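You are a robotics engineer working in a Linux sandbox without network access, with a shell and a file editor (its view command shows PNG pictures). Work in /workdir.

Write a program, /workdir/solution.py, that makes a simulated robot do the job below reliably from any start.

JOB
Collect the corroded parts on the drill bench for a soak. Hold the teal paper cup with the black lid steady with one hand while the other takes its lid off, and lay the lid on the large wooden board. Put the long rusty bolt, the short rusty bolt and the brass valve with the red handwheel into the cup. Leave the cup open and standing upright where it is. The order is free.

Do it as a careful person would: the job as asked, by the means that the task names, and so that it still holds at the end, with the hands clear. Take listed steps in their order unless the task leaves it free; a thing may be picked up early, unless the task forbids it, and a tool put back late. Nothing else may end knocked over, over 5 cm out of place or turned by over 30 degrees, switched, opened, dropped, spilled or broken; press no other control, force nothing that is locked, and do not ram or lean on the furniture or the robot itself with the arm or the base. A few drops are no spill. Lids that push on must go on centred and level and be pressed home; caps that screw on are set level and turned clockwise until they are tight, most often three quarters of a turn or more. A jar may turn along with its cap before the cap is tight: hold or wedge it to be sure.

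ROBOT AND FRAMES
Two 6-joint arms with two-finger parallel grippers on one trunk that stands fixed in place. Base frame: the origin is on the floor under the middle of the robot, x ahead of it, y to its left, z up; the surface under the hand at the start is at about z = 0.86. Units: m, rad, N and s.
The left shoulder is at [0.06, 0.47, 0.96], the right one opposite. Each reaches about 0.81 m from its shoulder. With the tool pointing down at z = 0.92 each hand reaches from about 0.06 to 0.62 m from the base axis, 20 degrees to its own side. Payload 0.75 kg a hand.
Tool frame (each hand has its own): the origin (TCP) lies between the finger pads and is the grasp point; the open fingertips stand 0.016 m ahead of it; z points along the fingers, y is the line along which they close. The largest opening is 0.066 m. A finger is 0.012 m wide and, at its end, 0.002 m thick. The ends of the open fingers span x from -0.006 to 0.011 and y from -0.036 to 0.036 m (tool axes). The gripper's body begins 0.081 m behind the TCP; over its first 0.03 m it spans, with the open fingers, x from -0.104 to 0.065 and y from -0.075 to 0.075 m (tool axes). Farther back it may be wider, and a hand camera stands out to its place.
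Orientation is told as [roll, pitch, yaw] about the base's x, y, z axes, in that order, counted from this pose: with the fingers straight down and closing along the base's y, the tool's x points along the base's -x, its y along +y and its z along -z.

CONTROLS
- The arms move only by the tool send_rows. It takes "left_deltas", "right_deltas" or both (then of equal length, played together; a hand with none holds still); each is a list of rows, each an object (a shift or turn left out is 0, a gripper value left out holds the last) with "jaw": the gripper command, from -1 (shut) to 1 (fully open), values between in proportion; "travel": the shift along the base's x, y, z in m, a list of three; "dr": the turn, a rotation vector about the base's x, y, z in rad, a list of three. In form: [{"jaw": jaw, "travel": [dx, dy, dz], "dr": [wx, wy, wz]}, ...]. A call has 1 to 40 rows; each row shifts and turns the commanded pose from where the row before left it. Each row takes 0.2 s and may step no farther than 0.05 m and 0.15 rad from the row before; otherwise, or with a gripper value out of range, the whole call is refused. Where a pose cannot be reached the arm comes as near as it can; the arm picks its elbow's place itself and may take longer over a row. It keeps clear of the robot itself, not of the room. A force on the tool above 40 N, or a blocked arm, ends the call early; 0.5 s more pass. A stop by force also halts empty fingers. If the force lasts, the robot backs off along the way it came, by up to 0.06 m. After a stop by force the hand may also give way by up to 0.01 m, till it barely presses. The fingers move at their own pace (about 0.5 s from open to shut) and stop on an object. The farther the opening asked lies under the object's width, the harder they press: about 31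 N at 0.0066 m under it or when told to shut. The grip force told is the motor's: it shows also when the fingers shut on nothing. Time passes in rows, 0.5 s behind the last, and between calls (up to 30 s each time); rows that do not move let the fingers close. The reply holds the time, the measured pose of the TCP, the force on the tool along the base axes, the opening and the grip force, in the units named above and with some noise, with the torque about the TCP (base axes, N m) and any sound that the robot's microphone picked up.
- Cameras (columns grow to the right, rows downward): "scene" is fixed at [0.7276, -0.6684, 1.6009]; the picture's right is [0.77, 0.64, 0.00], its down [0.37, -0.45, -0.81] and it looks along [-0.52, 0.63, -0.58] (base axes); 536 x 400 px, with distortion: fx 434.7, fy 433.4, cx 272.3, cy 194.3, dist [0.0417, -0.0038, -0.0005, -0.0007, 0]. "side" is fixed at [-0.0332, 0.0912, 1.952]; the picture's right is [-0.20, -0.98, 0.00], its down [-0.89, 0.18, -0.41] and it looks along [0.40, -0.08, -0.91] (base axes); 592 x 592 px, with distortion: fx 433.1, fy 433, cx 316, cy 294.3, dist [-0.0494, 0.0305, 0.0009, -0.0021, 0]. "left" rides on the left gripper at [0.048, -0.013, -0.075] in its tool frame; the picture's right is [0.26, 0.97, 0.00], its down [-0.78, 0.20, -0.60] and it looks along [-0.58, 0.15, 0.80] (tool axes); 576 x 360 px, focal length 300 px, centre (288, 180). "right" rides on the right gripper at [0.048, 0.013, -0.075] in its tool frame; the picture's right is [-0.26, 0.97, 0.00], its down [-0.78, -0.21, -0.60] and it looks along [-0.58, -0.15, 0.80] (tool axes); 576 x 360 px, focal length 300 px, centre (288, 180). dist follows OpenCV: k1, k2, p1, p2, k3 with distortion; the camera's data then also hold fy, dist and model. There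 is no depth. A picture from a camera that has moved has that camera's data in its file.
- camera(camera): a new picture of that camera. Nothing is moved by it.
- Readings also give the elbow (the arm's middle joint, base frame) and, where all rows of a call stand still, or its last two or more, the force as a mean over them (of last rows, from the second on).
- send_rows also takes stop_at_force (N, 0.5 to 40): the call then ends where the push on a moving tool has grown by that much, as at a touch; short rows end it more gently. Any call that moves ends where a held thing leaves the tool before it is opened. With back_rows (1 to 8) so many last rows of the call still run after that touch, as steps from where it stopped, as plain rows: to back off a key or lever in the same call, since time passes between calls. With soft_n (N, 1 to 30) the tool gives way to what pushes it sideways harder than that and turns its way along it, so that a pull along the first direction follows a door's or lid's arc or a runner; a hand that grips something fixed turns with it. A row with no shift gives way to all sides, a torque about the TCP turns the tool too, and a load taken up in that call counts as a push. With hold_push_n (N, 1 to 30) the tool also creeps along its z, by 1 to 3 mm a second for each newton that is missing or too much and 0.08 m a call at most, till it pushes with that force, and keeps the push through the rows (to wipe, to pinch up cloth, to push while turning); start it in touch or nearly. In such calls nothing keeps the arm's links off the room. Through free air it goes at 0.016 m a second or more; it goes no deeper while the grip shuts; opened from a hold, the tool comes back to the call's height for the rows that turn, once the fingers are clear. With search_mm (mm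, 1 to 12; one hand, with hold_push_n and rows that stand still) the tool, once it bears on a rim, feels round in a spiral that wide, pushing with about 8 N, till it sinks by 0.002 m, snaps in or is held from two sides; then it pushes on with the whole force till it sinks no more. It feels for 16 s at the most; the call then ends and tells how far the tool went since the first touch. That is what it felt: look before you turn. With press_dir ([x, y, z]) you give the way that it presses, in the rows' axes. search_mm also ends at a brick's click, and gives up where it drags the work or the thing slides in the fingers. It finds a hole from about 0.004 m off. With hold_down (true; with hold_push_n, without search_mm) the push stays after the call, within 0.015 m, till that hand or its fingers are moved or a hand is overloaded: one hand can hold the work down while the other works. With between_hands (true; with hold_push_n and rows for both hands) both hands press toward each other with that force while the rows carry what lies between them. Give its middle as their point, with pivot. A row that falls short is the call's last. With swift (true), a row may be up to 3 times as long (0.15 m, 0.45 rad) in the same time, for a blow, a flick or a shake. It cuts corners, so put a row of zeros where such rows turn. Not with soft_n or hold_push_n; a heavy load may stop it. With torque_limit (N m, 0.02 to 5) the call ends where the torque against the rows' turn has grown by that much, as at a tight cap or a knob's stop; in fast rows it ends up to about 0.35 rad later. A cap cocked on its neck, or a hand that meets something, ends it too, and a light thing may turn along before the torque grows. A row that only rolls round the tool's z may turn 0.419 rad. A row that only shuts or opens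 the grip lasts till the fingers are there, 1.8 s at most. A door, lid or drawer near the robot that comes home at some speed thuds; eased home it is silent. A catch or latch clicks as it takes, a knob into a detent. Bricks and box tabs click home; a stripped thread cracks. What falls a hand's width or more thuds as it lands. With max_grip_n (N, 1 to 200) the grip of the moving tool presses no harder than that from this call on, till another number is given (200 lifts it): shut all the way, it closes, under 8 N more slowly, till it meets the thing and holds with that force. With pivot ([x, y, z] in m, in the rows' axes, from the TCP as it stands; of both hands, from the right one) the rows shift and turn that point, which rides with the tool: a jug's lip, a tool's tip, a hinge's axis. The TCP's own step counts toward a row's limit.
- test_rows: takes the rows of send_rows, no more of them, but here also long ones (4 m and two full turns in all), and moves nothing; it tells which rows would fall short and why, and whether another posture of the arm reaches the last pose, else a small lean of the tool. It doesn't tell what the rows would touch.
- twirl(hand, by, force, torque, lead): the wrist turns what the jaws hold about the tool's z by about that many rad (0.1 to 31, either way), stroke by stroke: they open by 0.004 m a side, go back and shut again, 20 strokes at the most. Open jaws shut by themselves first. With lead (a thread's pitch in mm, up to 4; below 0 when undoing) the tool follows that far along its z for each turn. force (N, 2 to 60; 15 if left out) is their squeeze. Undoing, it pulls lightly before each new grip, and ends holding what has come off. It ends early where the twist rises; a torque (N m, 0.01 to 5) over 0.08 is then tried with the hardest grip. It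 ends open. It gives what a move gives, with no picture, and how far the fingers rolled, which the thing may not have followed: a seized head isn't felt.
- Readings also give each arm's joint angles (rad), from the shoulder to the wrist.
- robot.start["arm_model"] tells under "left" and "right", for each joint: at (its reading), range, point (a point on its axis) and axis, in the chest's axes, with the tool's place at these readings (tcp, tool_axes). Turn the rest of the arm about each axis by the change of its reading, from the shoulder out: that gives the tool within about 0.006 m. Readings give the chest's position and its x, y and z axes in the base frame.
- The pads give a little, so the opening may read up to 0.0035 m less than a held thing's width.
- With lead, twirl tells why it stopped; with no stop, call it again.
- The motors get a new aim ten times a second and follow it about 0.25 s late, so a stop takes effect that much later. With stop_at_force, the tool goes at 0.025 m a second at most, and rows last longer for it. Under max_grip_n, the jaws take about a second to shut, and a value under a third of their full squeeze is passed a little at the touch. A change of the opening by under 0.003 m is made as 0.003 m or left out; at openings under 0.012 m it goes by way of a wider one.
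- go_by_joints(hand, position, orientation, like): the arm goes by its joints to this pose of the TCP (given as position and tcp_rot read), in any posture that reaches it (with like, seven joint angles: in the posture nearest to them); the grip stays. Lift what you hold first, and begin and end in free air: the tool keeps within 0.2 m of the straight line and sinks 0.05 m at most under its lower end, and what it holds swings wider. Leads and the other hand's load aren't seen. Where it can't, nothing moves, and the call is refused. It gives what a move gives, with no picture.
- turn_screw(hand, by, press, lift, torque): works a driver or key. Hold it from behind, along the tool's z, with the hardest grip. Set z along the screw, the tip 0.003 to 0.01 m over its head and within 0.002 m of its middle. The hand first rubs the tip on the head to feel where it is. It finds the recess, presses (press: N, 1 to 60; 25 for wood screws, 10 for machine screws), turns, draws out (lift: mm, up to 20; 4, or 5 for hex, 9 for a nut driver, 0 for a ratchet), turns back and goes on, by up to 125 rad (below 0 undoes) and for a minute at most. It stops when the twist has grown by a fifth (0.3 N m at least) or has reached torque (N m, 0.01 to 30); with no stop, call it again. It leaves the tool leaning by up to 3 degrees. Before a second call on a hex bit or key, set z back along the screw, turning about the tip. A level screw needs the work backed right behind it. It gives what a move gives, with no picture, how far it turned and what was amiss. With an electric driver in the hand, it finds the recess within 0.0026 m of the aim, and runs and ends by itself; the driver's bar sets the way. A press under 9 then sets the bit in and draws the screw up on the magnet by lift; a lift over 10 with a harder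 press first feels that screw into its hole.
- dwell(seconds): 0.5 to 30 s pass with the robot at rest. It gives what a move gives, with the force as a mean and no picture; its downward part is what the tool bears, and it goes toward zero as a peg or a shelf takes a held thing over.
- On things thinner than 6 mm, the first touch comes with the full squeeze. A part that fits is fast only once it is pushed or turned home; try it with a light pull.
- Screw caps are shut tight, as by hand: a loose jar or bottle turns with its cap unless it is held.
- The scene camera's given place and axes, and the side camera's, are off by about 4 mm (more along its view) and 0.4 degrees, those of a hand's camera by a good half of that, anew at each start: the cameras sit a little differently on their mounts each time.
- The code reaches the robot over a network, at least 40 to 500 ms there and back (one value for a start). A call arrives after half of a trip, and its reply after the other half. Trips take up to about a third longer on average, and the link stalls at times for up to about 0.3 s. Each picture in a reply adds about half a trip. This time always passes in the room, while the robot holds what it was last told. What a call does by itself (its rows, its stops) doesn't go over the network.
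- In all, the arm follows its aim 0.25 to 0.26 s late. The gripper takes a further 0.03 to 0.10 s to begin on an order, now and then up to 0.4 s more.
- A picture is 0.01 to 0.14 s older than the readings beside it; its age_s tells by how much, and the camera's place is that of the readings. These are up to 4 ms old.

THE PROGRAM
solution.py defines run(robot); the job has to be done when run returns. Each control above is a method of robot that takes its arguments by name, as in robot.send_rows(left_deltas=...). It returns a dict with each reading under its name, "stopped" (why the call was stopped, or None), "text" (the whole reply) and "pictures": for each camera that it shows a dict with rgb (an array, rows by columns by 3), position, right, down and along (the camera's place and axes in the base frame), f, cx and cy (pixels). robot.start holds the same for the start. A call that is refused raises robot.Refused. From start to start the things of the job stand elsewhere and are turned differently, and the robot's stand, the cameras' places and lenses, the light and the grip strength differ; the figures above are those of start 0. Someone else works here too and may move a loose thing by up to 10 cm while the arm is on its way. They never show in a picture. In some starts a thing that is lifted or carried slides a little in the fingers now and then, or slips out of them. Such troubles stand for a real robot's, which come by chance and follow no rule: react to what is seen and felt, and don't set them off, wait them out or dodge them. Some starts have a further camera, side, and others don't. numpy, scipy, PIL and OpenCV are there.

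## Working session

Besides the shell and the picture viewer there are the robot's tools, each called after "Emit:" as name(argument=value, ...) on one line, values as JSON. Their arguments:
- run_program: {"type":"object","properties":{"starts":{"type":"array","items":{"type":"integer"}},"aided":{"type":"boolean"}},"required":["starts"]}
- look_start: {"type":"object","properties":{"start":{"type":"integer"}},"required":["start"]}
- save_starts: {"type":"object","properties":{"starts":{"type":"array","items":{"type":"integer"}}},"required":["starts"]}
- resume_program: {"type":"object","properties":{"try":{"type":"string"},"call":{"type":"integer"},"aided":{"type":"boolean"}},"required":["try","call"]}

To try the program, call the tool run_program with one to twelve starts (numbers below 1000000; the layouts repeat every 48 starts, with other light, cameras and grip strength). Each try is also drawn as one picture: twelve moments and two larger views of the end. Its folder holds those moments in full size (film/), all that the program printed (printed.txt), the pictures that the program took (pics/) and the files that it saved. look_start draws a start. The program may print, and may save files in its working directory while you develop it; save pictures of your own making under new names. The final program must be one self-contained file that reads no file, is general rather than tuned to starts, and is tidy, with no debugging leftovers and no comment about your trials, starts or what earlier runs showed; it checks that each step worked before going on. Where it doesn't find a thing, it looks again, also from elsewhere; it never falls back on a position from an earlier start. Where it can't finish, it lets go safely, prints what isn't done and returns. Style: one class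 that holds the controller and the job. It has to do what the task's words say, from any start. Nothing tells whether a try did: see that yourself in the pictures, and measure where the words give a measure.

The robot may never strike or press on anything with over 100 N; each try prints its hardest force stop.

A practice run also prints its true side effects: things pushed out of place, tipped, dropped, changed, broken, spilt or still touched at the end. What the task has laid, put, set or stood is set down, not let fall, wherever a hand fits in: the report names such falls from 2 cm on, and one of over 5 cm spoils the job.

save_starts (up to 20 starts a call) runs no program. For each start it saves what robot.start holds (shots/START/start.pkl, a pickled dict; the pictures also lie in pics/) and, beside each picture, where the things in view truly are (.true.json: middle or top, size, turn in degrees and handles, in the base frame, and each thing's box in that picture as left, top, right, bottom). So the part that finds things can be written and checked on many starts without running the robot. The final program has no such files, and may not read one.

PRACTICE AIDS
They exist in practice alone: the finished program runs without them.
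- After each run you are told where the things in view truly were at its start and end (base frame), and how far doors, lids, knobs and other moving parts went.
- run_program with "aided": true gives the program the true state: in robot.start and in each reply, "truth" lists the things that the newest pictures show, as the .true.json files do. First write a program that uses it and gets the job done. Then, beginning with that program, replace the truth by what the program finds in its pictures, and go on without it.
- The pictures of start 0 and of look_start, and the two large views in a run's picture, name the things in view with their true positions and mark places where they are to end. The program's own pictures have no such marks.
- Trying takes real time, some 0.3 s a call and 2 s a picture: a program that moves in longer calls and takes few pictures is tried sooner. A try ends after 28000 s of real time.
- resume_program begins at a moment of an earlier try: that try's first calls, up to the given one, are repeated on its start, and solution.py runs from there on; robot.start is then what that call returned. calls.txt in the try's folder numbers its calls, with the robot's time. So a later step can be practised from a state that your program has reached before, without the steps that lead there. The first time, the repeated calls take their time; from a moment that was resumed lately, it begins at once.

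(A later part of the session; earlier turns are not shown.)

```bash
cd /workdir && cat src/e_job.py src/z_run.py
```

```text
    # --------------------------------------------------------------------------------- the cup

    def cup_grip(self, heading, back=0.0, up=0.0, place=None):
        """The left hand's pose about the cup's foot, the only place narrow enough for the fingers."""
        foot = np.r_[self.cup[:2] if place is None else place, CUP_GRIP_HEIGHT + up]
        return foot - level(heading) * (CUP_LEAD + back), tool_axes(heading, 0.47)

    def see_cup(self, hand):
        """Sights the cup from where the hand is, else from elsewhere; tells whether it stood as thought."""
        before, view = self.cup, self.look(hand)
        if self.sight_cup(view):
            return norm(self.cup[:2] - before[:2]) < 0.015
        rough, share = fit_cup_outline(view, before, [0.03, 0.03, 0.003, 0.01, 0.01])
        if share > 0.6 and norm(rough[:2] - before[:2]) < 0.005:
            return True
        self.find_cup([self.look(camera) for camera in self.cameras])
        self.calibrate(hand, 1)
        return False

    def look_into_cup(self):
        return self.look_at(on_cup(self.cup, 0, CUP_RIM / 2, 0), 0.24, plumb=True)

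    def cup_is_open(self):
        view = self.look_into_cup()
        return view is not None and np.mean((view.cold & (view.light < -0.25))[through_mouth(view, self.cup)[0]]) < 0.25

    def cup_stays(self, hand):
        """Looks by the fixed cameras whether the cup has been moved, and if so sights it with a free hand."""
        views = [self.look(camera) for camera in self.cameras]
        fits = [fit_cup_outline(view, self.cup, [0.04, 0.04, 0.002, 0.005, 0.005]) for view in views]
        moved = [norm(cup[:2] - self.cup[:2]) > 0.025 for cup, share in fits if share > 0.5]
        if not (moved and all(moved)):
            return True
        self.find_cup(views)
        self.calibrate(hand, 1)
        self.rest(hand)
        return False

    def hold_cup(self):
        """Grips the cup so that the fingers close along the line on which the right hand will push."""
        for _ in range(0 if self.cup_held else 6):
            self.open("left")
            outward = heading_of(self.cup[:3] - SHOULDER["left"])
            best = self.cup_heading or heading_of(self.cup[:3] - SHOULDER["right"]) - np.pi / 2
            stations = (0.09, 0.05), (0.06, 0.004), (0, 0)
            options = [SimpleNamespace(heading=heading, cost=0.3 * abs(heading - outward) + abs(heading - best),
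                                       poses=[self.cup_grip(heading, *station) for station in stations])
                       for heading in outward + np.arange(-0.9, 1.3, 0.1)]
            grip = self.begin("left", self.plan("left", options, self.world("left", ("cup", "bench")), 0.004))
            if grip is None:
                self.rest("right")
                continue
            for back, up, within in ((0.06, 0.004, 0.003), (0.03, 0, 0.0012), (-0.002, 0, 0.002)):
                if not self.see_cup("left"):
                    break
                self.glide("left", *self.cup_grip(grip.heading, back, up), step=0.005, within=within)
            else:
                self.cup_held = True
                if self.grip_cup():
                    break
        return self.cup_held

    def grip_cup(self):
        """Shuts the left hand on the cup, which centres it between the fingers, and holds it down."""
        if self.close("left", CUP_GRIP) < 0.045 or not self.holds("left"):
            self.release_cup()
            return False
        self.seat_cup()
        place, axes = self.pose("left")
        self.state[CUP_STATE] = [*(place + CUP_LEAD * level(heading_of(axes[:, 2])))[:2], CUP_FOOT, 0, 0]
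        self.doubt_cup(0.003, 0.02)
        return True

    def level_left(self, height):
        """Brings the left hand straight up or down to a height."""
        self.glide("left", np.r_[self.pose("left")[0][:2], height], step=0.003, within=0.0018)

    def seat_cup(self):
        """Lowers the left hand till the cup bears lightly on the bench."""
        self.level_left(np.clip(self.pose("left")[0][2] - 0.0025, CUP_GRIP_HEIGHT - 0.005, CUP_GRIP_HEIGHT))

    def regrip_cup(self):
        """Lets the cup settle on its foot and takes it again."""
        self.seat_cup()
        self.open("left")
        self.level_left(CUP_GRIP_HEIGHT - 0.001)
        return self.grip_cup()

    def release_cup(self):
        """Lets go of the cup and backs away low, where it is narrowest, till it is seen to stay behind."""
        if not self.cup_held:
            return
        self.open("left")
        self.cup_held, self.cup_heading = False, heading_of(self.pose("left")[1][:, 2])
        back = -level(self.cup_heading)
        for low in (0.004, 0.007, 0.01):
            if self.pose("left")[0][2] > CUP_GRIP_HEIGHT - low:
                self.level_left(CUP_GRIP_HEIGHT - low)
            self.shift("left", 0.02 * back, 0.005)
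            self.doubt_cup(0.01, 0.03)
            self.sight_cup(self.look("left"), [self.cup + np.r_[by * back, 0, 0] for by in (0, 0.007, 0.014, 0.02)])
            if (self.pose("left")[0] - self.cup[:3]) @ back > CUP_LEAD + 0.01:
                break
        self.shift("left", 0.04 * back + 0.004 * UP, 0.005)
        self.shift("left", 0.02 * back + 0.05 * UP)

    def move_cup(self, places):
        """Slides the held cup to the best of these places, or lifts it over what lies in the way."""
        heading, options = heading_of(self.pose("left")[1][:, 2]), []
        for place, lift, by in product(places, (0.002, 0.07), np.arange(-0.9, 0.91, 0.3)):
            crowded = sum(max(0.14 - norm(part.place - place), 0) for part in self.parts.values())
            poses = [self.cup_grip(heading, 0, lift), self.cup_grip(heading + by, 0, lift, place),
                     self.cup_grip(heading + by, 0, 0, place), self.cup_grip(heading + by, 0.05, 0.004, place)]
            cost = 5 * norm(place - self.cup[:2]) + 10 * (lift + crowded) + 2 * abs(self.cup_turn + by)
            options.append(SimpleNamespace(by=by, poses=poses, cost=cost))
        world = self.world("left", ("bench",))
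        world.load, world.cup = in_tool(cup_balls(self.cup), *self.pose("left")), self.cup - [0, 0, 1, 0, 0]
        plans = self.plan("left", options, world, 0.0, from_here=True)
        if not plans:
            return False
        self.cup_turn += plans[0].by
        arrived = all(self.glide("left", *pose, step=0.005, within=0.002) for pose in plans[0].poses[:3])
        return self.regrip_cup() and arrived

    def work_places(self):
        """Other places for the cup that both hands reach."""
        grid = MAP[::5, ::5, :2][self.wood[::5, ::5] < -0.06]
        reach, way = norm(grid - SHOULDER["right"][:2]), norm(grid - self.cup[:2])
        return grid[(reach > 0.64) & (reach < 0.715) & (grid[:, 0] > self.edge + 0.06) & (way > 0.02) & (way < 0.35)]

    def bring_cup_in_reach(self):
        """Moves the cup toward the right hand if that can't work over it where it stands."""
        if norm(self.cup[:2] - SHOULDER["right"][:2]) < 0.725 and self.lid_plans():
            return True
        return self.move_cup(self.work_places()) and self.calibrate("right", 2)

    # --------------------------------------------------------------------------------- the lid

    def by_lid(self, way, radius, up, aside=0.0):
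        """The open right hand's pose with its lower fingertip at a radius and a height from the rim's middle."""
        axes = cup_axes(self.cup) @ tool_axes(way.heading, LID_DIP, way.roll)
        tip = on_cup(self.cup, way.heading + np.pi, CUP_RIM + up, radius) + aside * axes[:, 0]
        return tip - TIP * axes[:, 2] + WIDE / 2 * axes[:, 1] * np.sign(axes[2, 1]), axes

    def lid_plans(self):
        """Ways to come at the lid's near edge, square to the line along which the left hand holds."""
        outward = heading_of(self.cup[:3] - SHOULDER["right"])
        holding = self.pose("left")[1][:, 2]
        options = [SimpleNamespace(heading=heading, roll=roll)
                   for heading in outward + np.arange(-0.6, 0.61, 0.1) for roll in (np.pi / 2, -np.pi / 2)]
        for way in options:
            way.cost = 0.5 * abs(way.heading - outward) + abs(level(way.heading) @ holding)
            way.poses = [self.by_lid(way, 0.1, -0.009, 0.025), self.by_lid(way, 0.042, -0.007),
                         self.by_lid(way, 0.025, -0.004), self.by_lid(way, 0.05, 0.035)]
        return self.plan("right", options, self.world("right", ("cup", "lid"), WIDE))

    def face_lid(self, plans):
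        """Brings the open right hand before the lid's edge; returns its way, or None."""
        self.open("right")
        way = self.begin("right", plans)
        return way if way and self.see_cup("right") else None

    def prise_lid(self, plans, press):
        """Raises the lid's edge on the lower fingertip, by closing the grip, and slides that finger under it."""
        way = self.face_lid(plans)
        if way is None:
            return False
        self.glide("right", *self.by_lid(way, 0.057, -0.009), step=0.01, within=0.0015)
        self.glide("right", *self.by_lid(way, 0.0437 - press, -0.006), step=0.004, within=0.0012)
        for opening in np.arange(0.058, 0.02, -0.004):
            self.open("right", opening)
            if self.lid_loose:
                self.open("right", max(opening - 0.008, 0.024))
                break
        for by, up in ((0.005, 0.002), (0.007, 0.001), (0.016, 0.002)):
            if self.lid_loose:
                self.shift("right", by * level(way.heading) + up * UP, 0.002)
        if not self.lid_loose:
            self.glide("right", *self.by_lid(way, 0.09, -0.009), step=0.01)
        return self.lid_loose

    def draw_lid(self, end, heading):
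        """Presses lightly on the middle of the loose lid and draws it to a place at its height."""
        stroke = np.linspace(self.lid, end, 7) + 0.015 * UP
        tips = [self.lid + 0.04 * UP, self.lid + 0.021 * UP, *stroke, end + 0.075 * UP]
        options = []
        for by, dip, roll in product((0, -0.3, 0.3), (0.4, 0.7), (np.pi / 2, -np.pi / 2)):
            axes = tool_axes(heading + by, dip, roll)
            poses = [(tip - TIP * axes[:, 2], axes) for tip in tips]
            options.append(SimpleNamespace(cost=abs(by) + 2 * dip, poses=poses))
        self.close("right", 10)
        plan = self.begin("right", self.plan("right", options, self.world("right", ("cup", "lid", "bench")), 0.004))
        for i, pose in enumerate(plan.poses if plan else ()):
            self.glide("right", *pose, step=0.004, within=0.002 if i < 2 else None)
        self.open("right")

    def reach_under_lid(self, plans):
        """Brings a lid that lies loose on the rim to jut over its near side, and gets the lower finger under it."""
        rim = on_cup(self.cup, 0, CUP_RIM, 0)
        end, self.lid = rim - LID_JUT * level(plans[0].heading), None
        for _ in range(4):
            view = self.lid_loose and self.look_at(rim, 0.26)
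            lid = find_lid(view, rim) if view else None
            if lid is None or norm(lid - rim) > 0.05:
                continue
            self.lid = lid
            if norm(lid - end) < 0.008:
                way = self.face_lid(plans)
                return way and all(self.glide("right", *self.by_lid(way, radius, -0.009), step=0.006, within=0.002)
                                   for radius in (0.085, 0.05))
            self.draw_lid(end, plans[0].heading)
        return False

    def take_lid(self, press):
        """Gets the lower finger under the lid's edge and lifts the lid off in the grip."""
        plans = self.lid_plans()
        if not (plans and (self.reach_under_lid(plans) if self.lid_loose else self.prise_lid(plans, press))):
            return False
        self.close("right", 10)
        self.shift("right", 0.04 * UP - 0.01 * level(plans[0].heading), 0.005)
        if not self.holds_lid():
            self.shift("right", 0.03 * UP)
            self.open("right")
            self.lid = on_cup(self.cup, 0, CUP_RIM, 0)
            return False
        self.load["right"] = lid_balls(LID_LEAD * UP, np.eye(3)[:, [0, 2, 1]])
        self.lid, self.cup_height = None, CUP_RIM
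        return True

    def holds_lid(self):
        return self.holds("right") and 0.011 < self.opening("right") < 0.022

    def lay_plans(self, room, height):
        """Ways to lay the lid at a height, well inside a region of the map."""
        options, upper = [], np.sign(self.pose("right")[1][2, 1])
        cells = np.argwhere(room[::3, ::3] > LID_RADIUS + 0.012) * 3
        for cell, by, dip in product(cells[::1 + len(cells) // 40], np.arange(-0.9, 0.91, 0.3), (0.45, 0.55, 0.7)):
            spot = np.r_[MAP[tuple(cell)][:2], height]
            heading = heading_of(spot - SHOULDER["right"]) + by
            both = [tool_axes(heading, dip, roll) for roll in (np.pi / 2, -np.pi / 2)]
            axes = max(both, key=lambda axes: upper * axes[2, 1])
            edge = spot + (LID_RADIUS + 0.005) * level(heading) + 0.003 * UP
            place = edge - (LID_LEAD + LID_RADIUS) * axes[:, 2] + 0.008 * upper * axes[:, 1]
            back = place - 0.035 * level(heading) + 0.004 * UP
            options.append(SimpleNamespace(
                spot=spot, cost=0.3 * abs(by) + 3 * dip + norm(spot - SHOULDER["right"]) - 20 * room[tuple(cell)],
                poses=[(place + 0.06 * UP, axes), (place, axes), (back, axes), (back + 0.06 * UP, axes)]))
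        return self.plan("right", options, self.world("right", ("bench", "load"), WIDE), 0.004)

    def lay_lid(self, height):
        """Sets the lid's far edge down and lowers its near edge on the opening finger."""
        plan = self.begin("right", self.lay_plans(self.board if height == BOARD_TOP else self.bare_bench(), height))
        if plan is None or not (self.board_stays() and self.holds_lid()):
            return False
        self.glide("right", plan.poses[1][0] + 0.012 * UP, plan.poses[1][1], step=0.01, within=0.002)
        self.glide("right", *plan.poses[1], step=0.004)
        for opening in (0.025, 0.04, 0.055, WIDE):
            self.open("right", opening)
        self.load["right"], self.lid = None, plan.spot
        for pose in plan.poses[2:]:
            self.glide("right", *pose, step=0.005)
        return True

    def lid_on_board(self):
        """Looks for the laid lid and draws it in if it juts over the board's edge; tells whether it lies on it."""
        spot, inside = self.lid, 0.0
        for _ in range(0 if spot is None else 4):
            view = self.look_at(self.lid)
            lid = view and find_lid(view, self.lid)
            if lid is not None:
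                self.lid, inside = lid, map_value(self.board, lid)
                if not 0 < inside < LID_RADIUS:
                    break
                self.draw_lid(spot, heading_of(lid - SHOULDER["right"]))
        return inside > LID_RADIUS / 2

    def open_cup(self):
        """Takes the lid off the held cup and lays it down; tells whether the cup is open."""
        if not self.hold_cup():
            return False
        self.cup_home = self.cup[:2]
        for press in (0, 0.001, 0.002, 0.001, 0.003, 0.002, 0.004, 0.005):
            if (self.lid_loose or self.bring_cup_in_reach()) and self.take_lid(press):
                return self.free_from_lid()
            if self.lid_loose and self.lid is None and self.cup_is_open():
                self.cup_height = CUP_RIM
                return True
            if not (self.lid_loose or self.regrip_cup() or self.hold_cup()):
                break
        return False

    def free_from_lid(self):
        """Lays a held lid on the board, or else on the bench; tells whether the hand is free of it."""
        for height in 4 * [BOARD_TOP] + 2 * [TABLE]:
            if self.holds_lid():
                self.lay_lid(height)
        if not self.holds_lid():
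            self.load["right"] = None
        return self.load["right"] is None

    def bare_bench(self):
        """How far each cell of the map lies inside the free part of the bench."""
        things = [self.cup[:2]] + [part.place for part in self.parts.values()]
        return np.min([-self.wood, 0.2 - np.abs(MAP[..., 0] - self.edge - 0.22), 0.3 - np.abs(MAP[..., 1] + 0.15)]
                      + [norm(MAP[..., :2] - place) - 0.06 for place in things], axis=0)

    # ------------------------------------------------------------------------------- the parts

    def part_grip(self, part, grip, back=0.0):
        """The pose that grips a part near one end, the fingers tilted toward its other end."""
        shape, end = PARTS[part.name], level(part.heading + grip.end)
        axes = turn(grip.lean * end) @ tool_axes(part.heading + grip.end + np.pi, np.pi / 2 - grip.tilt, grip.roll)
        point = part_pose(part)[0] + shape.grip * end
        fingers = np.vstack([finger_points(grip.wide, side) for side in (1, -1)]) @ axes.T
        depth = min((point[2] - part.support - grip.spare + fingers[:, 2].min()) / -axes[2, 2], -0.003)
        inward = unit(([self.edge + 0.2, 0.2 * SIDE[grip.hand], 0] - point) * [1, 1, 0])
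        return point + (depth - back) * axes[:, 2] + 0.4 * max(back - 0.03, 0) * inward, axes

    def hold_of(self, part, grip):
        """A gripped part's origin and axes in the tool frame."""
        (place, axes), (origin, own_axes) = self.part_grip(part, grip), part_pose(part)
        return (origin - place) @ axes, axes.T @ own_axes

    def pick_plans(self, hand, part):
        """The best grips of a part that also suit for the cup; a bolt goes head first, lest it hang on a finger."""
        options, is_bolt = [], part.name != "valve"
        missed = [old for old in self.missed if old.name == part.name]
        # The fingertips stay a little higher after a miss, and where one could catch on the bench's edge.
        spare = 0.001 * min(len(missed) + (part.place[0] < self.edge + 0.05), 2) + (0 if is_bolt else 0.002)
        tilts, leans = (0, 0.25, 0.5, 0.75), (0, -0.17, 0.17, -0.35, 0.35)
        for end, roll, tilt, lean in product((0, np.pi), (0, np.pi), tilts, leans):
            if is_bolt or tilt > 0:
                grip = SimpleNamespace(hand=hand, name=part.name, end=end, roll=roll, tilt=tilt, lean=lean,
                                       spare=spare, wide=PARTS[part.name].wide - 0.03 * abs(lean))
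                tried = sum((hand, end) == (old.hand, old.end) and abs(tilt - old.tilt) < 0.2 for old in missed)
                grip.cost = 0.8 * (is_bolt and end == 0) + abs(tilt - 0.3) + 4 * abs(lean) + 0.1 * roll + 0.5 * tried
                grip.poses = [self.part_grip(part, grip, back) for back in (0.09, 0.03, 0)]
                grip.hold = self.hold_of(part, grip)
                options.append(grip)
        plans = self.plan(hand, options, self.world(hand, ("bench", part.name), PARTS[part.name].wide), 0.004, 12)
        return list(islice((plan for plan in plans if self.drop_plans(plan, 1)), 4))

    def drop_plans(self, grip, keep=4):
        """Ways to lower a held part, upright and free end first, as far into the cup as the fingers get.

        The valve goes down the middle to the bottom, and the bolts into the gaps on either side of its stem.
        """
        load, down = placed_balls(grip.name, *grip.hold), -np.cos(grip.end) * grip.hold[1][:, 0]
        mouth, spot = on_cup(self.cup, 0, CUP_RIM, 0), about_z(self.wheel) @ PARTS[grip.name].spot
        outward, opening = heading_of(mouth - SHOULDER[grip.hand]), PARTS[grip.name].wide
        fingers = np.vstack([np.linspace(points[:-4], points[4:], 6).reshape(-1, 3)
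                             for points in (finger_points(opening, 1), finger_points(opening, -1))])
        options = []
        for by, slant in product(np.arange(-1.2, 1.21, 0.2), (0, 0.1, -0.1, 0.2, -0.2)):
            axes = tool_axes(outward + by, np.arcsin(down[2]) + slant, np.pi * (down[0] < 0))
            balls = load[:, :3] @ axes.T
            middle, radius = least_circle(balls, load[:, 3])
            aside = spot * min((0.033 - radius) / (norm(spot) + 1e-9), 1) - middle
            ends = fingers @ axes.T + aside
            low = (0.008 - ends[norm(ends[:, :2]) > 0.035, 2]).max()
            place = mouth + aside + low * UP
            above = place + (0.02 - low - (balls[:, 2] - load[:, 3]).min()) * UP
            away = place + 0.003 * UP - 0.04 * axes[:, 2]
            if radius < 0.039:
                options.append(SimpleNamespace(cost=0.5 * abs(by) + 6 * abs(slant) + 100 * max(radius - 0.033, 0),
                                               poses=[(above, axes), (place, axes), (away, axes)]))
        return self.plan(grip.hand, options, self.world(grip.hand, ("cup", "load"), opening), 0.004, keep)

    def pick(self, hand, name):
        """Takes a part from the bench; returns its grip, or None if it has moved or isn't held."""
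        planned = self.parts[name]
        self.grip = grip = self.begin(hand, self.pick_plans(hand, planned))
        if grip is None:
            return None
        self.open(hand, grip.wide)
        for back, step in ((0.03, 0.01), (0, 0.004)):
            self.notice(self.look(hand))
            part = self.parts.get(name)
            stays = part and norm(part.place - planned.place) < 0.012 and np.cos(part.heading - planned.heading) > 0.97
            if not (stays and self.glide(hand, *self.part_grip(part, grip, back), step=step, within=0.0015)):
                self.missed += [grip] * bool(stays)
                self.glide(hand, *grip.poses[0])
                return None
        narrowest, widest = PARTS[name].held
        self.relax(hand)
        gripped = narrowest < self.close(hand) < widest
        if not (gripped and self.holds(hand)):
            self.missed.append(grip)
            self.open(hand, grip.wide)
        grip.poses = [self.part_grip(part, grip, back) for back in (0.09, 0.03, 0)]
        for pose in grip.poses[1::-1]:
            self.glide(hand, *pose, step=0.008)
        del self.parts[name]
        if not (gripped and self.holds(hand)):
            return None
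        grip.hold = self.hold_of(part, grip)
        self.load[hand] = placed_balls(name, *grip.hold)
        return grip

    def hold_stays(self, grip):
        """Looks how the held part sits in the fingers; tells whether that is much as it was thought."""
        before, (place, axes) = self.load[grip.hand], self.pose(grip.hand)
        grip.hold = fit_hold(self.look(grip.hand), grip.name, grip.hold, place, axes)
        self.load[grip.hand] = placed_balls(grip.name, *grip.hold)
        moved = (self.load[grip.hand] - before)[:, :3] @ axes.T
        return norm(moved * [1, 1, 0.3]).max() < (0.004 if grip.name == "valve" else 0.008)

    def put_in_cup(self, grip):
        """Lowers the held part into the cup and lets go of it there; tells whether it did."""
        hand = grip.hand
        for _ in range(5):
            plan = self.begin(hand, self.drop_plans(grip))
            if plan is None:
                break
            above, inside, away = plan.poses
            self.glide(hand, *above, step=0.01, within=0.002)
            if not self.holds(hand):
                break
            if not (self.hold_stays(grip) and (self.cup_held or self.cup_stays(OTHER[hand]))):
                continue
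            self.glide(hand, *inside, step=0.006, within=0.004)
            if self.is_at(hand, inside[0], 0.01) and self.holds(hand):
                self.open(hand, PARTS[grip.name].wide)
                if grip.name == "valve":
                    self.wheel = heading_of(inside[1] @ grip.hold[1][:, 2])
                self.glide(hand, *away, step=0.006)
                return True
            self.glide(hand, *above, step=0.01)
        return False

    def free_from_part(self):
        """Sets a part that is still held down where it was taken; tells whether the hand is free of it."""
        grip = self.grip
        if grip is None:
            return True
        hand = grip.hand
        if self.holds(hand) and (self.swing(hand, grip.first) or self.rest(hand) and self.swing(hand, grip.first)):
            for pose in grip.poses:
                self.glide(hand, *pose, step=0.008, within=0.003)
            if self.is_at(hand, grip.poses[-1][0], 0.02):
                self.open(hand, grip.wide)
            self.glide(hand, *grip.poses[0])
        if not self.holds(hand):
            self.grip = self.load[hand] = None
            self.open(hand)
        return self.grip is None

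    def lies_in_cup(self, name):
        """Looks down into the cup, by either hand if need be, for a part beside those that are in it already."""
        bolts = sum(other != "valve" and (other == name or other not in self.wanted) for other in PARTS)
        for _ in range(4):
            view = self.look_into_cup()
            valves_seen, bolts_seen = count_in_cup(view, self.cup) if view else (0, 0)
            if valves_seen if name == "valve" else bolts_seen >= bolts:
                return True
            self.release_cup()
            self.rest("right")
        return False

    def hand_for(self, part):
        """The hand to take a part: the right while the left steadies the cup, else either.

        If neither can, the cup is moved out of the way and the part has to be looked at again.
        """
        if self.pick_plans("right", part):
            return "right"
        self.release_cup()
        for hand in ("right", "left"):
            self.rest(OTHER[hand])
            if self.pick_plans(hand, part):
                self.calibrate(hand, 1)
                return hand
        if norm(part.place - self.cup[:2]) < 0.13 and self.hold_cup():
            self.move_cup(self.work_places())
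        part.near = False
        return None

    def collect(self, name):
        """Finds a part and puts it into the cup; tells whether it is seen there."""
        place = None
        for _ in range(6):
            if not (name in self.parts and self.parts[name].near or self.survey([name], place)):
                return self.lies_in_cup(name)
            place, hand = self.parts[name].place, self.hand_for(self.parts[name])
            put = hand and self.pick(hand, name) and self.put_in_cup(self.grip)
            if not self.free_from_part():
                break
            if put and self.lies_in_cup(name):
                return True
        return False

    def fill_cup(self):
        """Collects the parts in turn; each that fails gets another turn after the others."""
        self.regrip_cup()
        self.calibrate("right", 1)
        for name in 2 * list(PARTS):
            if name in self.wanted and self.free_from_part() and self.attempt(self.collect, name):
                self.wanted.remove(name)

    # --------------------------------------------------------------------------------- the job

    def prepare(self):
        """Finds the cup and the drill, calibrates both arms and surveys the bench."""
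        views = [self.look(camera, self.reading["pictures"][camera]) for camera in self.cameras + list(SIDE)]
        for swing in (0, 0.5, 0.9, None):
            self.find_drill()
            if self.find_cup(views):
                break
            if swing is None:
                return False
            for hand in SIDE:
                self.swing(hand, REST - [swing * SIDE[hand], 0, 0, 0, 0, 0])
            views = [self.look(camera) for camera in self.cameras + list(SIDE)]
        for hand in SIDE:
            self.find_drill()
            if not self.calibrate(hand, 4):
                return False
            self.calibrate_camera(hand)
            self.rest("left")
        self.find_drill()
        for view in views[:len(self.cameras)]:
            self.notice(view)
        self.survey(self.wanted)
        return self.find_board()

    def leave_cup(self):
        """Stands the cup back if it had to be moved and clears the hands; tells whether it stands as it stood."""
        self.rest("right")
        for _ in range(0 if self.cup_home is None else 2):
            if norm(self.cup[:2] - self.cup_home) > 0.015 and self.hold_cup():
                self.move_cup([self.cup_home])
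            self.release_cup()
        seen = self.cup_home is not None and (self.sight_cup(self.look("left")) or self.calibrate("left", 1))
        self.rest("left")
        return seen and norm(self.cup[3:]) < 0.1 and norm(self.cup[:2] - self.cup_home) < 0.03

    def attempt(self, step, *arguments):
        """Runs a step; an error ends that step alone, so that the hands still let go safely."""
        try:
            return step(*arguments)
        except Exception as error:
            print(f"{step.__name__} was cut short: {error!r}")
            return False

    def work(self):
        is_open = self.attempt(self.prepare) and self.attempt(self.open_cup)
        lid_laid = is_open and self.attempt(self.lid_on_board)
        if is_open:
            self.attempt(self.fill_cup)
        hands_free = self.attempt(self.free_from_part) and self.attempt(self.free_from_lid)
        steps = {"opening the cup": is_open, "laying the lid on the board": lid_laid,
                 **{f"putting the {name} into the cup": name not in self.wanted for name in PARTS},
                 "leaving the cup upright in its place": self.attempt(self.leave_cup), "freeing the hands": hands_free}
        undone = [step for step, done in steps.items() if not done]
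        print("Not done, or not seen to be: " + "; ".join(undone) if undone else "The job is done.")


def run(robot):
    SoakJob(robot).work()
```

```bash
cd /workdir && sed -n 305,320p src/a_geometry.py; sed -n 1,222p src/d_controller.py
```

```text
    return np.c_[origin + balls[:, :3] @ axes.T, balls[:, 3]]


def part_balls(part):
    return placed_balls(part.name, *part_pose(part))


def in_tool(balls, place, axes):
    return np.c_[(balls[:, :3] - place) @ axes, balls[:, 3]]




class SoakJob:
    """The controller of both arms, and the job."""

    def __init__(self, robot):
        self.robot = robot
        self.reading = robot.start
        self.cameras = [name for name in robot.start["pictures"] if name not in SIDE]
        self.state = np.zeros(29)
        self.doubt = np.diag(np.square(2 * ARM_DOUBT + [0.03, 0.03, 0.0005, 0.001, 0.001]))
        self.aim = {hand: self.read_joints(hand) for hand in SIDE}
        self.load = {hand: None for hand in SIDE}
        self.colours = {}
        self.views = []
        self.drill = None                       # the least and the greatest place that it may have
        self.edge = 0.0                         # the x of the bench's front edge
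        self.wood_votes = np.zeros(MAP.shape[:2])
        self.wood = self.wood_votes - 1         # how far each cell of the map lies inside the wood
        self.board = None                       # the same for the board alone
        self.parts = {}                         # those that have been found on the bench
        self.traces = []                        # places where there may be more
        self.wanted = list(PARTS)               # those that aren't in the cup yet
        self.grip = None                        # that of the part that a hand is busy with
        self.missed = []                        # the grips that have failed
        self.wheel = 0.0                        # the heading of the valve's wheel in the cup
        self.cup_height = CUP_RIM + LID_HEIGHT
        self.cup_home = None
        self.cup_turn = 0.0                     # by how much the cup has been turned since
        self.cup_heading = None                 # that of the left hand when it let go of the cup
        self.cup_held = False
        self.lid_loose = False
        self.lid = None                         # where it lies, once it has been laid down

    # ---------------------------------------------------------------------------- the estimate

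    @property
    def cup(self):
        return self.state[CUP_STATE].copy()

    def errors(self, hand):
        return self.state[ARM_STATE[hand]]

    def read_joints(self, hand, place=None):
        """The joint readings, steadied by the more exact reading of the TCP's place."""
        q = np.delete(self.reading[f"{hand}_joint angles"], 2) * joint_signs(hand)
        jacobian = slope(lambda angles: forward(hand, angles)[0], q)
        miss = self.reading[f"{hand}_position"] - forward(hand, q)[0]
        return q + jacobian.T @ np.linalg.solve(jacobian @ jacobian.T + 0.01 * np.eye(3), miss)

    def joints(self, hand):
        return self.read_joints(hand) + self.errors(hand)[:6]

    def pose(self, hand):
        return forward(hand, self.joints(hand))[:2]

    def opening(self, hand):
        return self.reading[f"{hand}_opening"]

    def holds(self, hand):
        return self.opening(hand) > 0.003 and self.reading[f"{hand}_grasp_force"] > 3

    def is_at(self, hand, place, within):
        return norm(self.pose(hand)[0] - place) < within

    def balls(self, hand):
        return arm_balls(hand, self.joints(hand), self.opening(hand), self.load[hand])

    def learn(self, expected, measured, noise, gate=30.0):
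        """An iterated Kalman update; a measurement that contradicts the estimate is turned down."""
        state = self.state
        for _ in range(3):
            jacobian = slope(expected, state)
            miss = measured - expected(state) + jacobian @ (state - self.state)
            weight = np.linalg.inv(jacobian @ self.doubt @ jacobian.T + noise)
            gain = self.doubt @ jacobian.T @ weight
            state = self.state + gain @ miss
        if miss @ weight @ miss > gate:
            return False
        self.state, self.doubt = state, self.doubt - gain @ jacobian @ self.doubt
        self.doubt = (self.doubt + self.doubt.T) / 2
        return True

    def doubt_cup(self, shift=0.1, lean=0.0):
        self.doubt[CUP_STATE, CUP_STATE] += np.diag(np.square([shift, shift, 0.03 * lean, lean, lean]))

    # --------------------------------------------------------------------------------- looking

    def look(self, camera, picture=None):
        view = make_view(picture or self.call("camera", camera=camera)["pictures"][camera])
        if camera in SIDE:
            seat, seat_axes = camera_mount(camera)
            axes, q = view.axes @ seat_axes.T, self.read_joints(camera)
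            exact = [p for p in inverse(camera, view.place - axes @ seat, axes) if np.abs(p - q).max() < 0.02]
            view.hand, view.read_q, view.opening = camera, exact[0] if exact else q, self.opening(camera)
            self.place_view(view)
            place, axes = self.pose(camera)
            for side in (1, -1):
                paint_hull(view.hidden, project(view, place + finger_points(view.opening, side) @ axes.T))
        for hand in SIDE:
            if hand != camera:
                paint_arm(view, self.balls(hand))
        view.hidden = grown(view.hidden, 5).astype(np.uint8)
        view.squash = self.cup_held * CUP_SQUASH * unit(self.pose("left")[1][:, 1] * [1, 1, 0])
        colours = bench_colours(view)
        unclipped = colours[colours.max(1) < 250]
        if len(unclipped) > 400 or camera not in self.colours and len(unclipped) > 20:
            self.colours.setdefault(camera, []).append(np.median(unclipped, 0))
        bench = np.median(self.colours.get(camera, [BENCH_COLOUR]), 0)
        balance(view, bench * (np.median(colours[:, 1]) / bench[1] if len(colours) > 100 else 1))
        self.views.append(view)
        return view

    def place_view(self, view):
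        if view.hand:
            view.place, view.axes = camera_pose(view.hand, view.read_q, self.errors(view.hand))

    def sight_cup(self, view, guesses=()):
        """Learns from a hand camera's view of the cup; tells whether it shows the cup at all."""
        def expected(state):
            place, axes = camera_pose(view.hand, view.read_q, state[ARM_STATE[view.hand]])
            change, cup = view.axes @ axes.T, state[CUP_STATE]
            axis = change @ cup_axes(cup)[:, 2]
            return np.r_[view.place + change @ (cup[:3] - place), axis[:2] / axis[2]]

        outlines = (fit_cup_outline(view, guess, [0.03, 0.03, 0.03, 0.08, 0.08])[0]
                    for guess in [self.cup] + cup_guesses(view))
        for rough in chain(outlines, [self.cup] * self.cup_held, guesses):
            fit = rough is not None and fit_cup_dots(view, rough)
            if not fit:
                continue
            noise = fit[1] + np.diag(np.square([0.0006] * 3 + [0.002] * 2))
            for shift, lean in ((0, 0), (0.1, 0), (0, 0.1)):
                self.doubt_cup(shift, lean)
                if self.learn(expected, fit[0], noise):
                    self.place_view(view)
                    return True
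        return False

    def viewpoints(self, hand, target, headings, dips, rolls, distance, low=False):
        """Free arm postures whose camera sees the target between the fingertips, or low in its picture."""
        seat, seat_axes = camera_mount(hand)
        sight = unit(seat_axes @ ([0.1 * -SIDE[hand], 0.25, 1] if low else [0.04 * -SIDE[hand], -0.12, 1]))
        world, outward = self.world(hand), heading_of(target - SHOULDER[hand])
        found = []
        for heading, dip, roll in product(headings, dips, rolls):
            axes = tool_axes(outward + heading, dip, roll) @ about_y(np.arctan2(-sight[0], sight[2]))
            found += inverse(hand, target - axes @ (seat + distance * sight), axes)
        return [q for q in found if q[2] > 0.75 and abs(q[4]) > 0.2 and self.clearance(hand, q, world) > 0.03]

    # ---------------------------------------------------------------------------- keeping clear

    def world(self, hand, without=(), opening=None):
        """What this hand has to keep clear of; 'without' names what it is meant to touch."""
        other = self.balls(OTHER[hand])
        other[:, 3] = np.maximum(other[:, 3], 0.01)
        balls = [other] + [part_balls(part) for name, part in self.parts.items() if name not in without]
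        if self.lid is not None and "lid" not in without:
            balls.append(lid_balls(self.lid + 0.008 * UP, np.eye(3)))
        boxes = [ROOM, DRILL + self.drill] + ([] if "bench" in without else [CLUTTER])
        return SimpleNamespace(boxes=np.vstack(boxes), balls=np.vstack(balls), opening=opening or self.opening(hand),
                               load=None if "load" in without else self.load[hand], without=without, cup=self.cup)

    def clearance(self, hand, q, world):
        balls = arm_balls(hand, q, world.opening, world.load)
        body = np.vstack([balls[32:32 + len(GRIPPER)], balls[-11:]])
        over_bench, by_cup = (body if name in world.without else balls for name in ("bench", "cup"))
        aside, above = -map_value(self.wood, balls), balls[:, 2] - BOARD_TOP
        to_wood = np.hypot(np.maximum(aside, 0), np.maximum(above, 0)) + np.minimum(np.maximum(aside, above), 0)
        gaps = [(over_bench[:, 2] - over_bench[:, 3]).min() - TABLE, (to_wood - balls[:, 3]).min(),
                gap_to_boxes(np.delete(balls, [-4, -3], 0), world.boxes),
                gap_to_balls(balls, world.balls), gap_to_cup(by_cup, world.cup, self.cup_height)]
        if gap_to_balls(balls[:-11], balls[-11:-5]) < 0 or gap_to_balls(balls[:-11], balls[-4:-2]) < 0:
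            gaps.append(-0.01)
        return min(gaps)

    def route(self, hand, goal):
        """Postures that lead to the goal by straight joint moves through free air, or None."""
        start, world = self.joints(hand), self.world(hand)
        ends = [(forward(hand, q)[0], self.clearance(hand, q, world)) for q in (start, goal)]
        known = {}

        def free(first, last):
            key = first.tobytes() + last.tobytes()
            if key not in known:
                known[key] = all(
                    self.clearance(hand, q, world) > min(0.03, *(
                        gap - 0.004 + 0.15 * norm(forward(hand, q)[0] - place) for place, gap in ends))
                    for q in np.linspace(first, last, 2 + int(norm((last - first) * JOINT_SWEEP) / 0.02)))
            return known[key]

        def near(q):
            lifts = [q + [swing, back, bend, 0, 0, 0] for swing, back, bend in
                     product((0, -0.3, 0.3), (-0.15, -0.35, -0.6), (-0.25, 0, 0.3))]
            return [q] + [p for p in lifts if np.all((p > JOINT_LOW) & (p < JOINT_HIGH))
                          and self.clearance(hand, p, world) > 0.03]

        if free(start, goal):
            return [goal]
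        routes = [[start, out, back, goal] for out, back in product(near(start), near(goal))]
        for way in sorted(routes, key=lambda way: norm(np.diff(way, axis=0) * JOINT_SWEEP).sum()):
            if free(way[0], way[1]) and free(way[2], way[3]) and free(way[1], way[2]):
                return [q for before, q in zip(way, way[1:]) if q is not before]
        return None

    def plan(self, hand, options, world, margin=0.008, keep=4, from_here=False):
        """The best options, each a cost and poses to pass on straight lines, that the arm can follow."""
        start, plans = self.joints(hand), []
        rated = [(option.cost + 0.3 * norm((q - start) * JOINT_SWEEP), q, option)
                 for option in options for q in ([start] if from_here else inverse(hand, *option.poses[0]))]
        for cost, first, option in sorted(rated, key=lambda entry: entry[0]):
            if len(plans) >= keep and cost > sorted(plan.cost for plan in plans)[keep - 1]:
                break
            path = [first]
            for pose in option.poses[0 if from_here else 1:]:
                line = straight(hand, path[-1], *pose)
                if line is None:
                    break
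                path += line
            else:
                elbow, wrist = np.abs(path).min(0)[[2, 4]]
                gap = min(self.clearance(hand, q, world) for q in path) if wrist > 0.12 else 0
```

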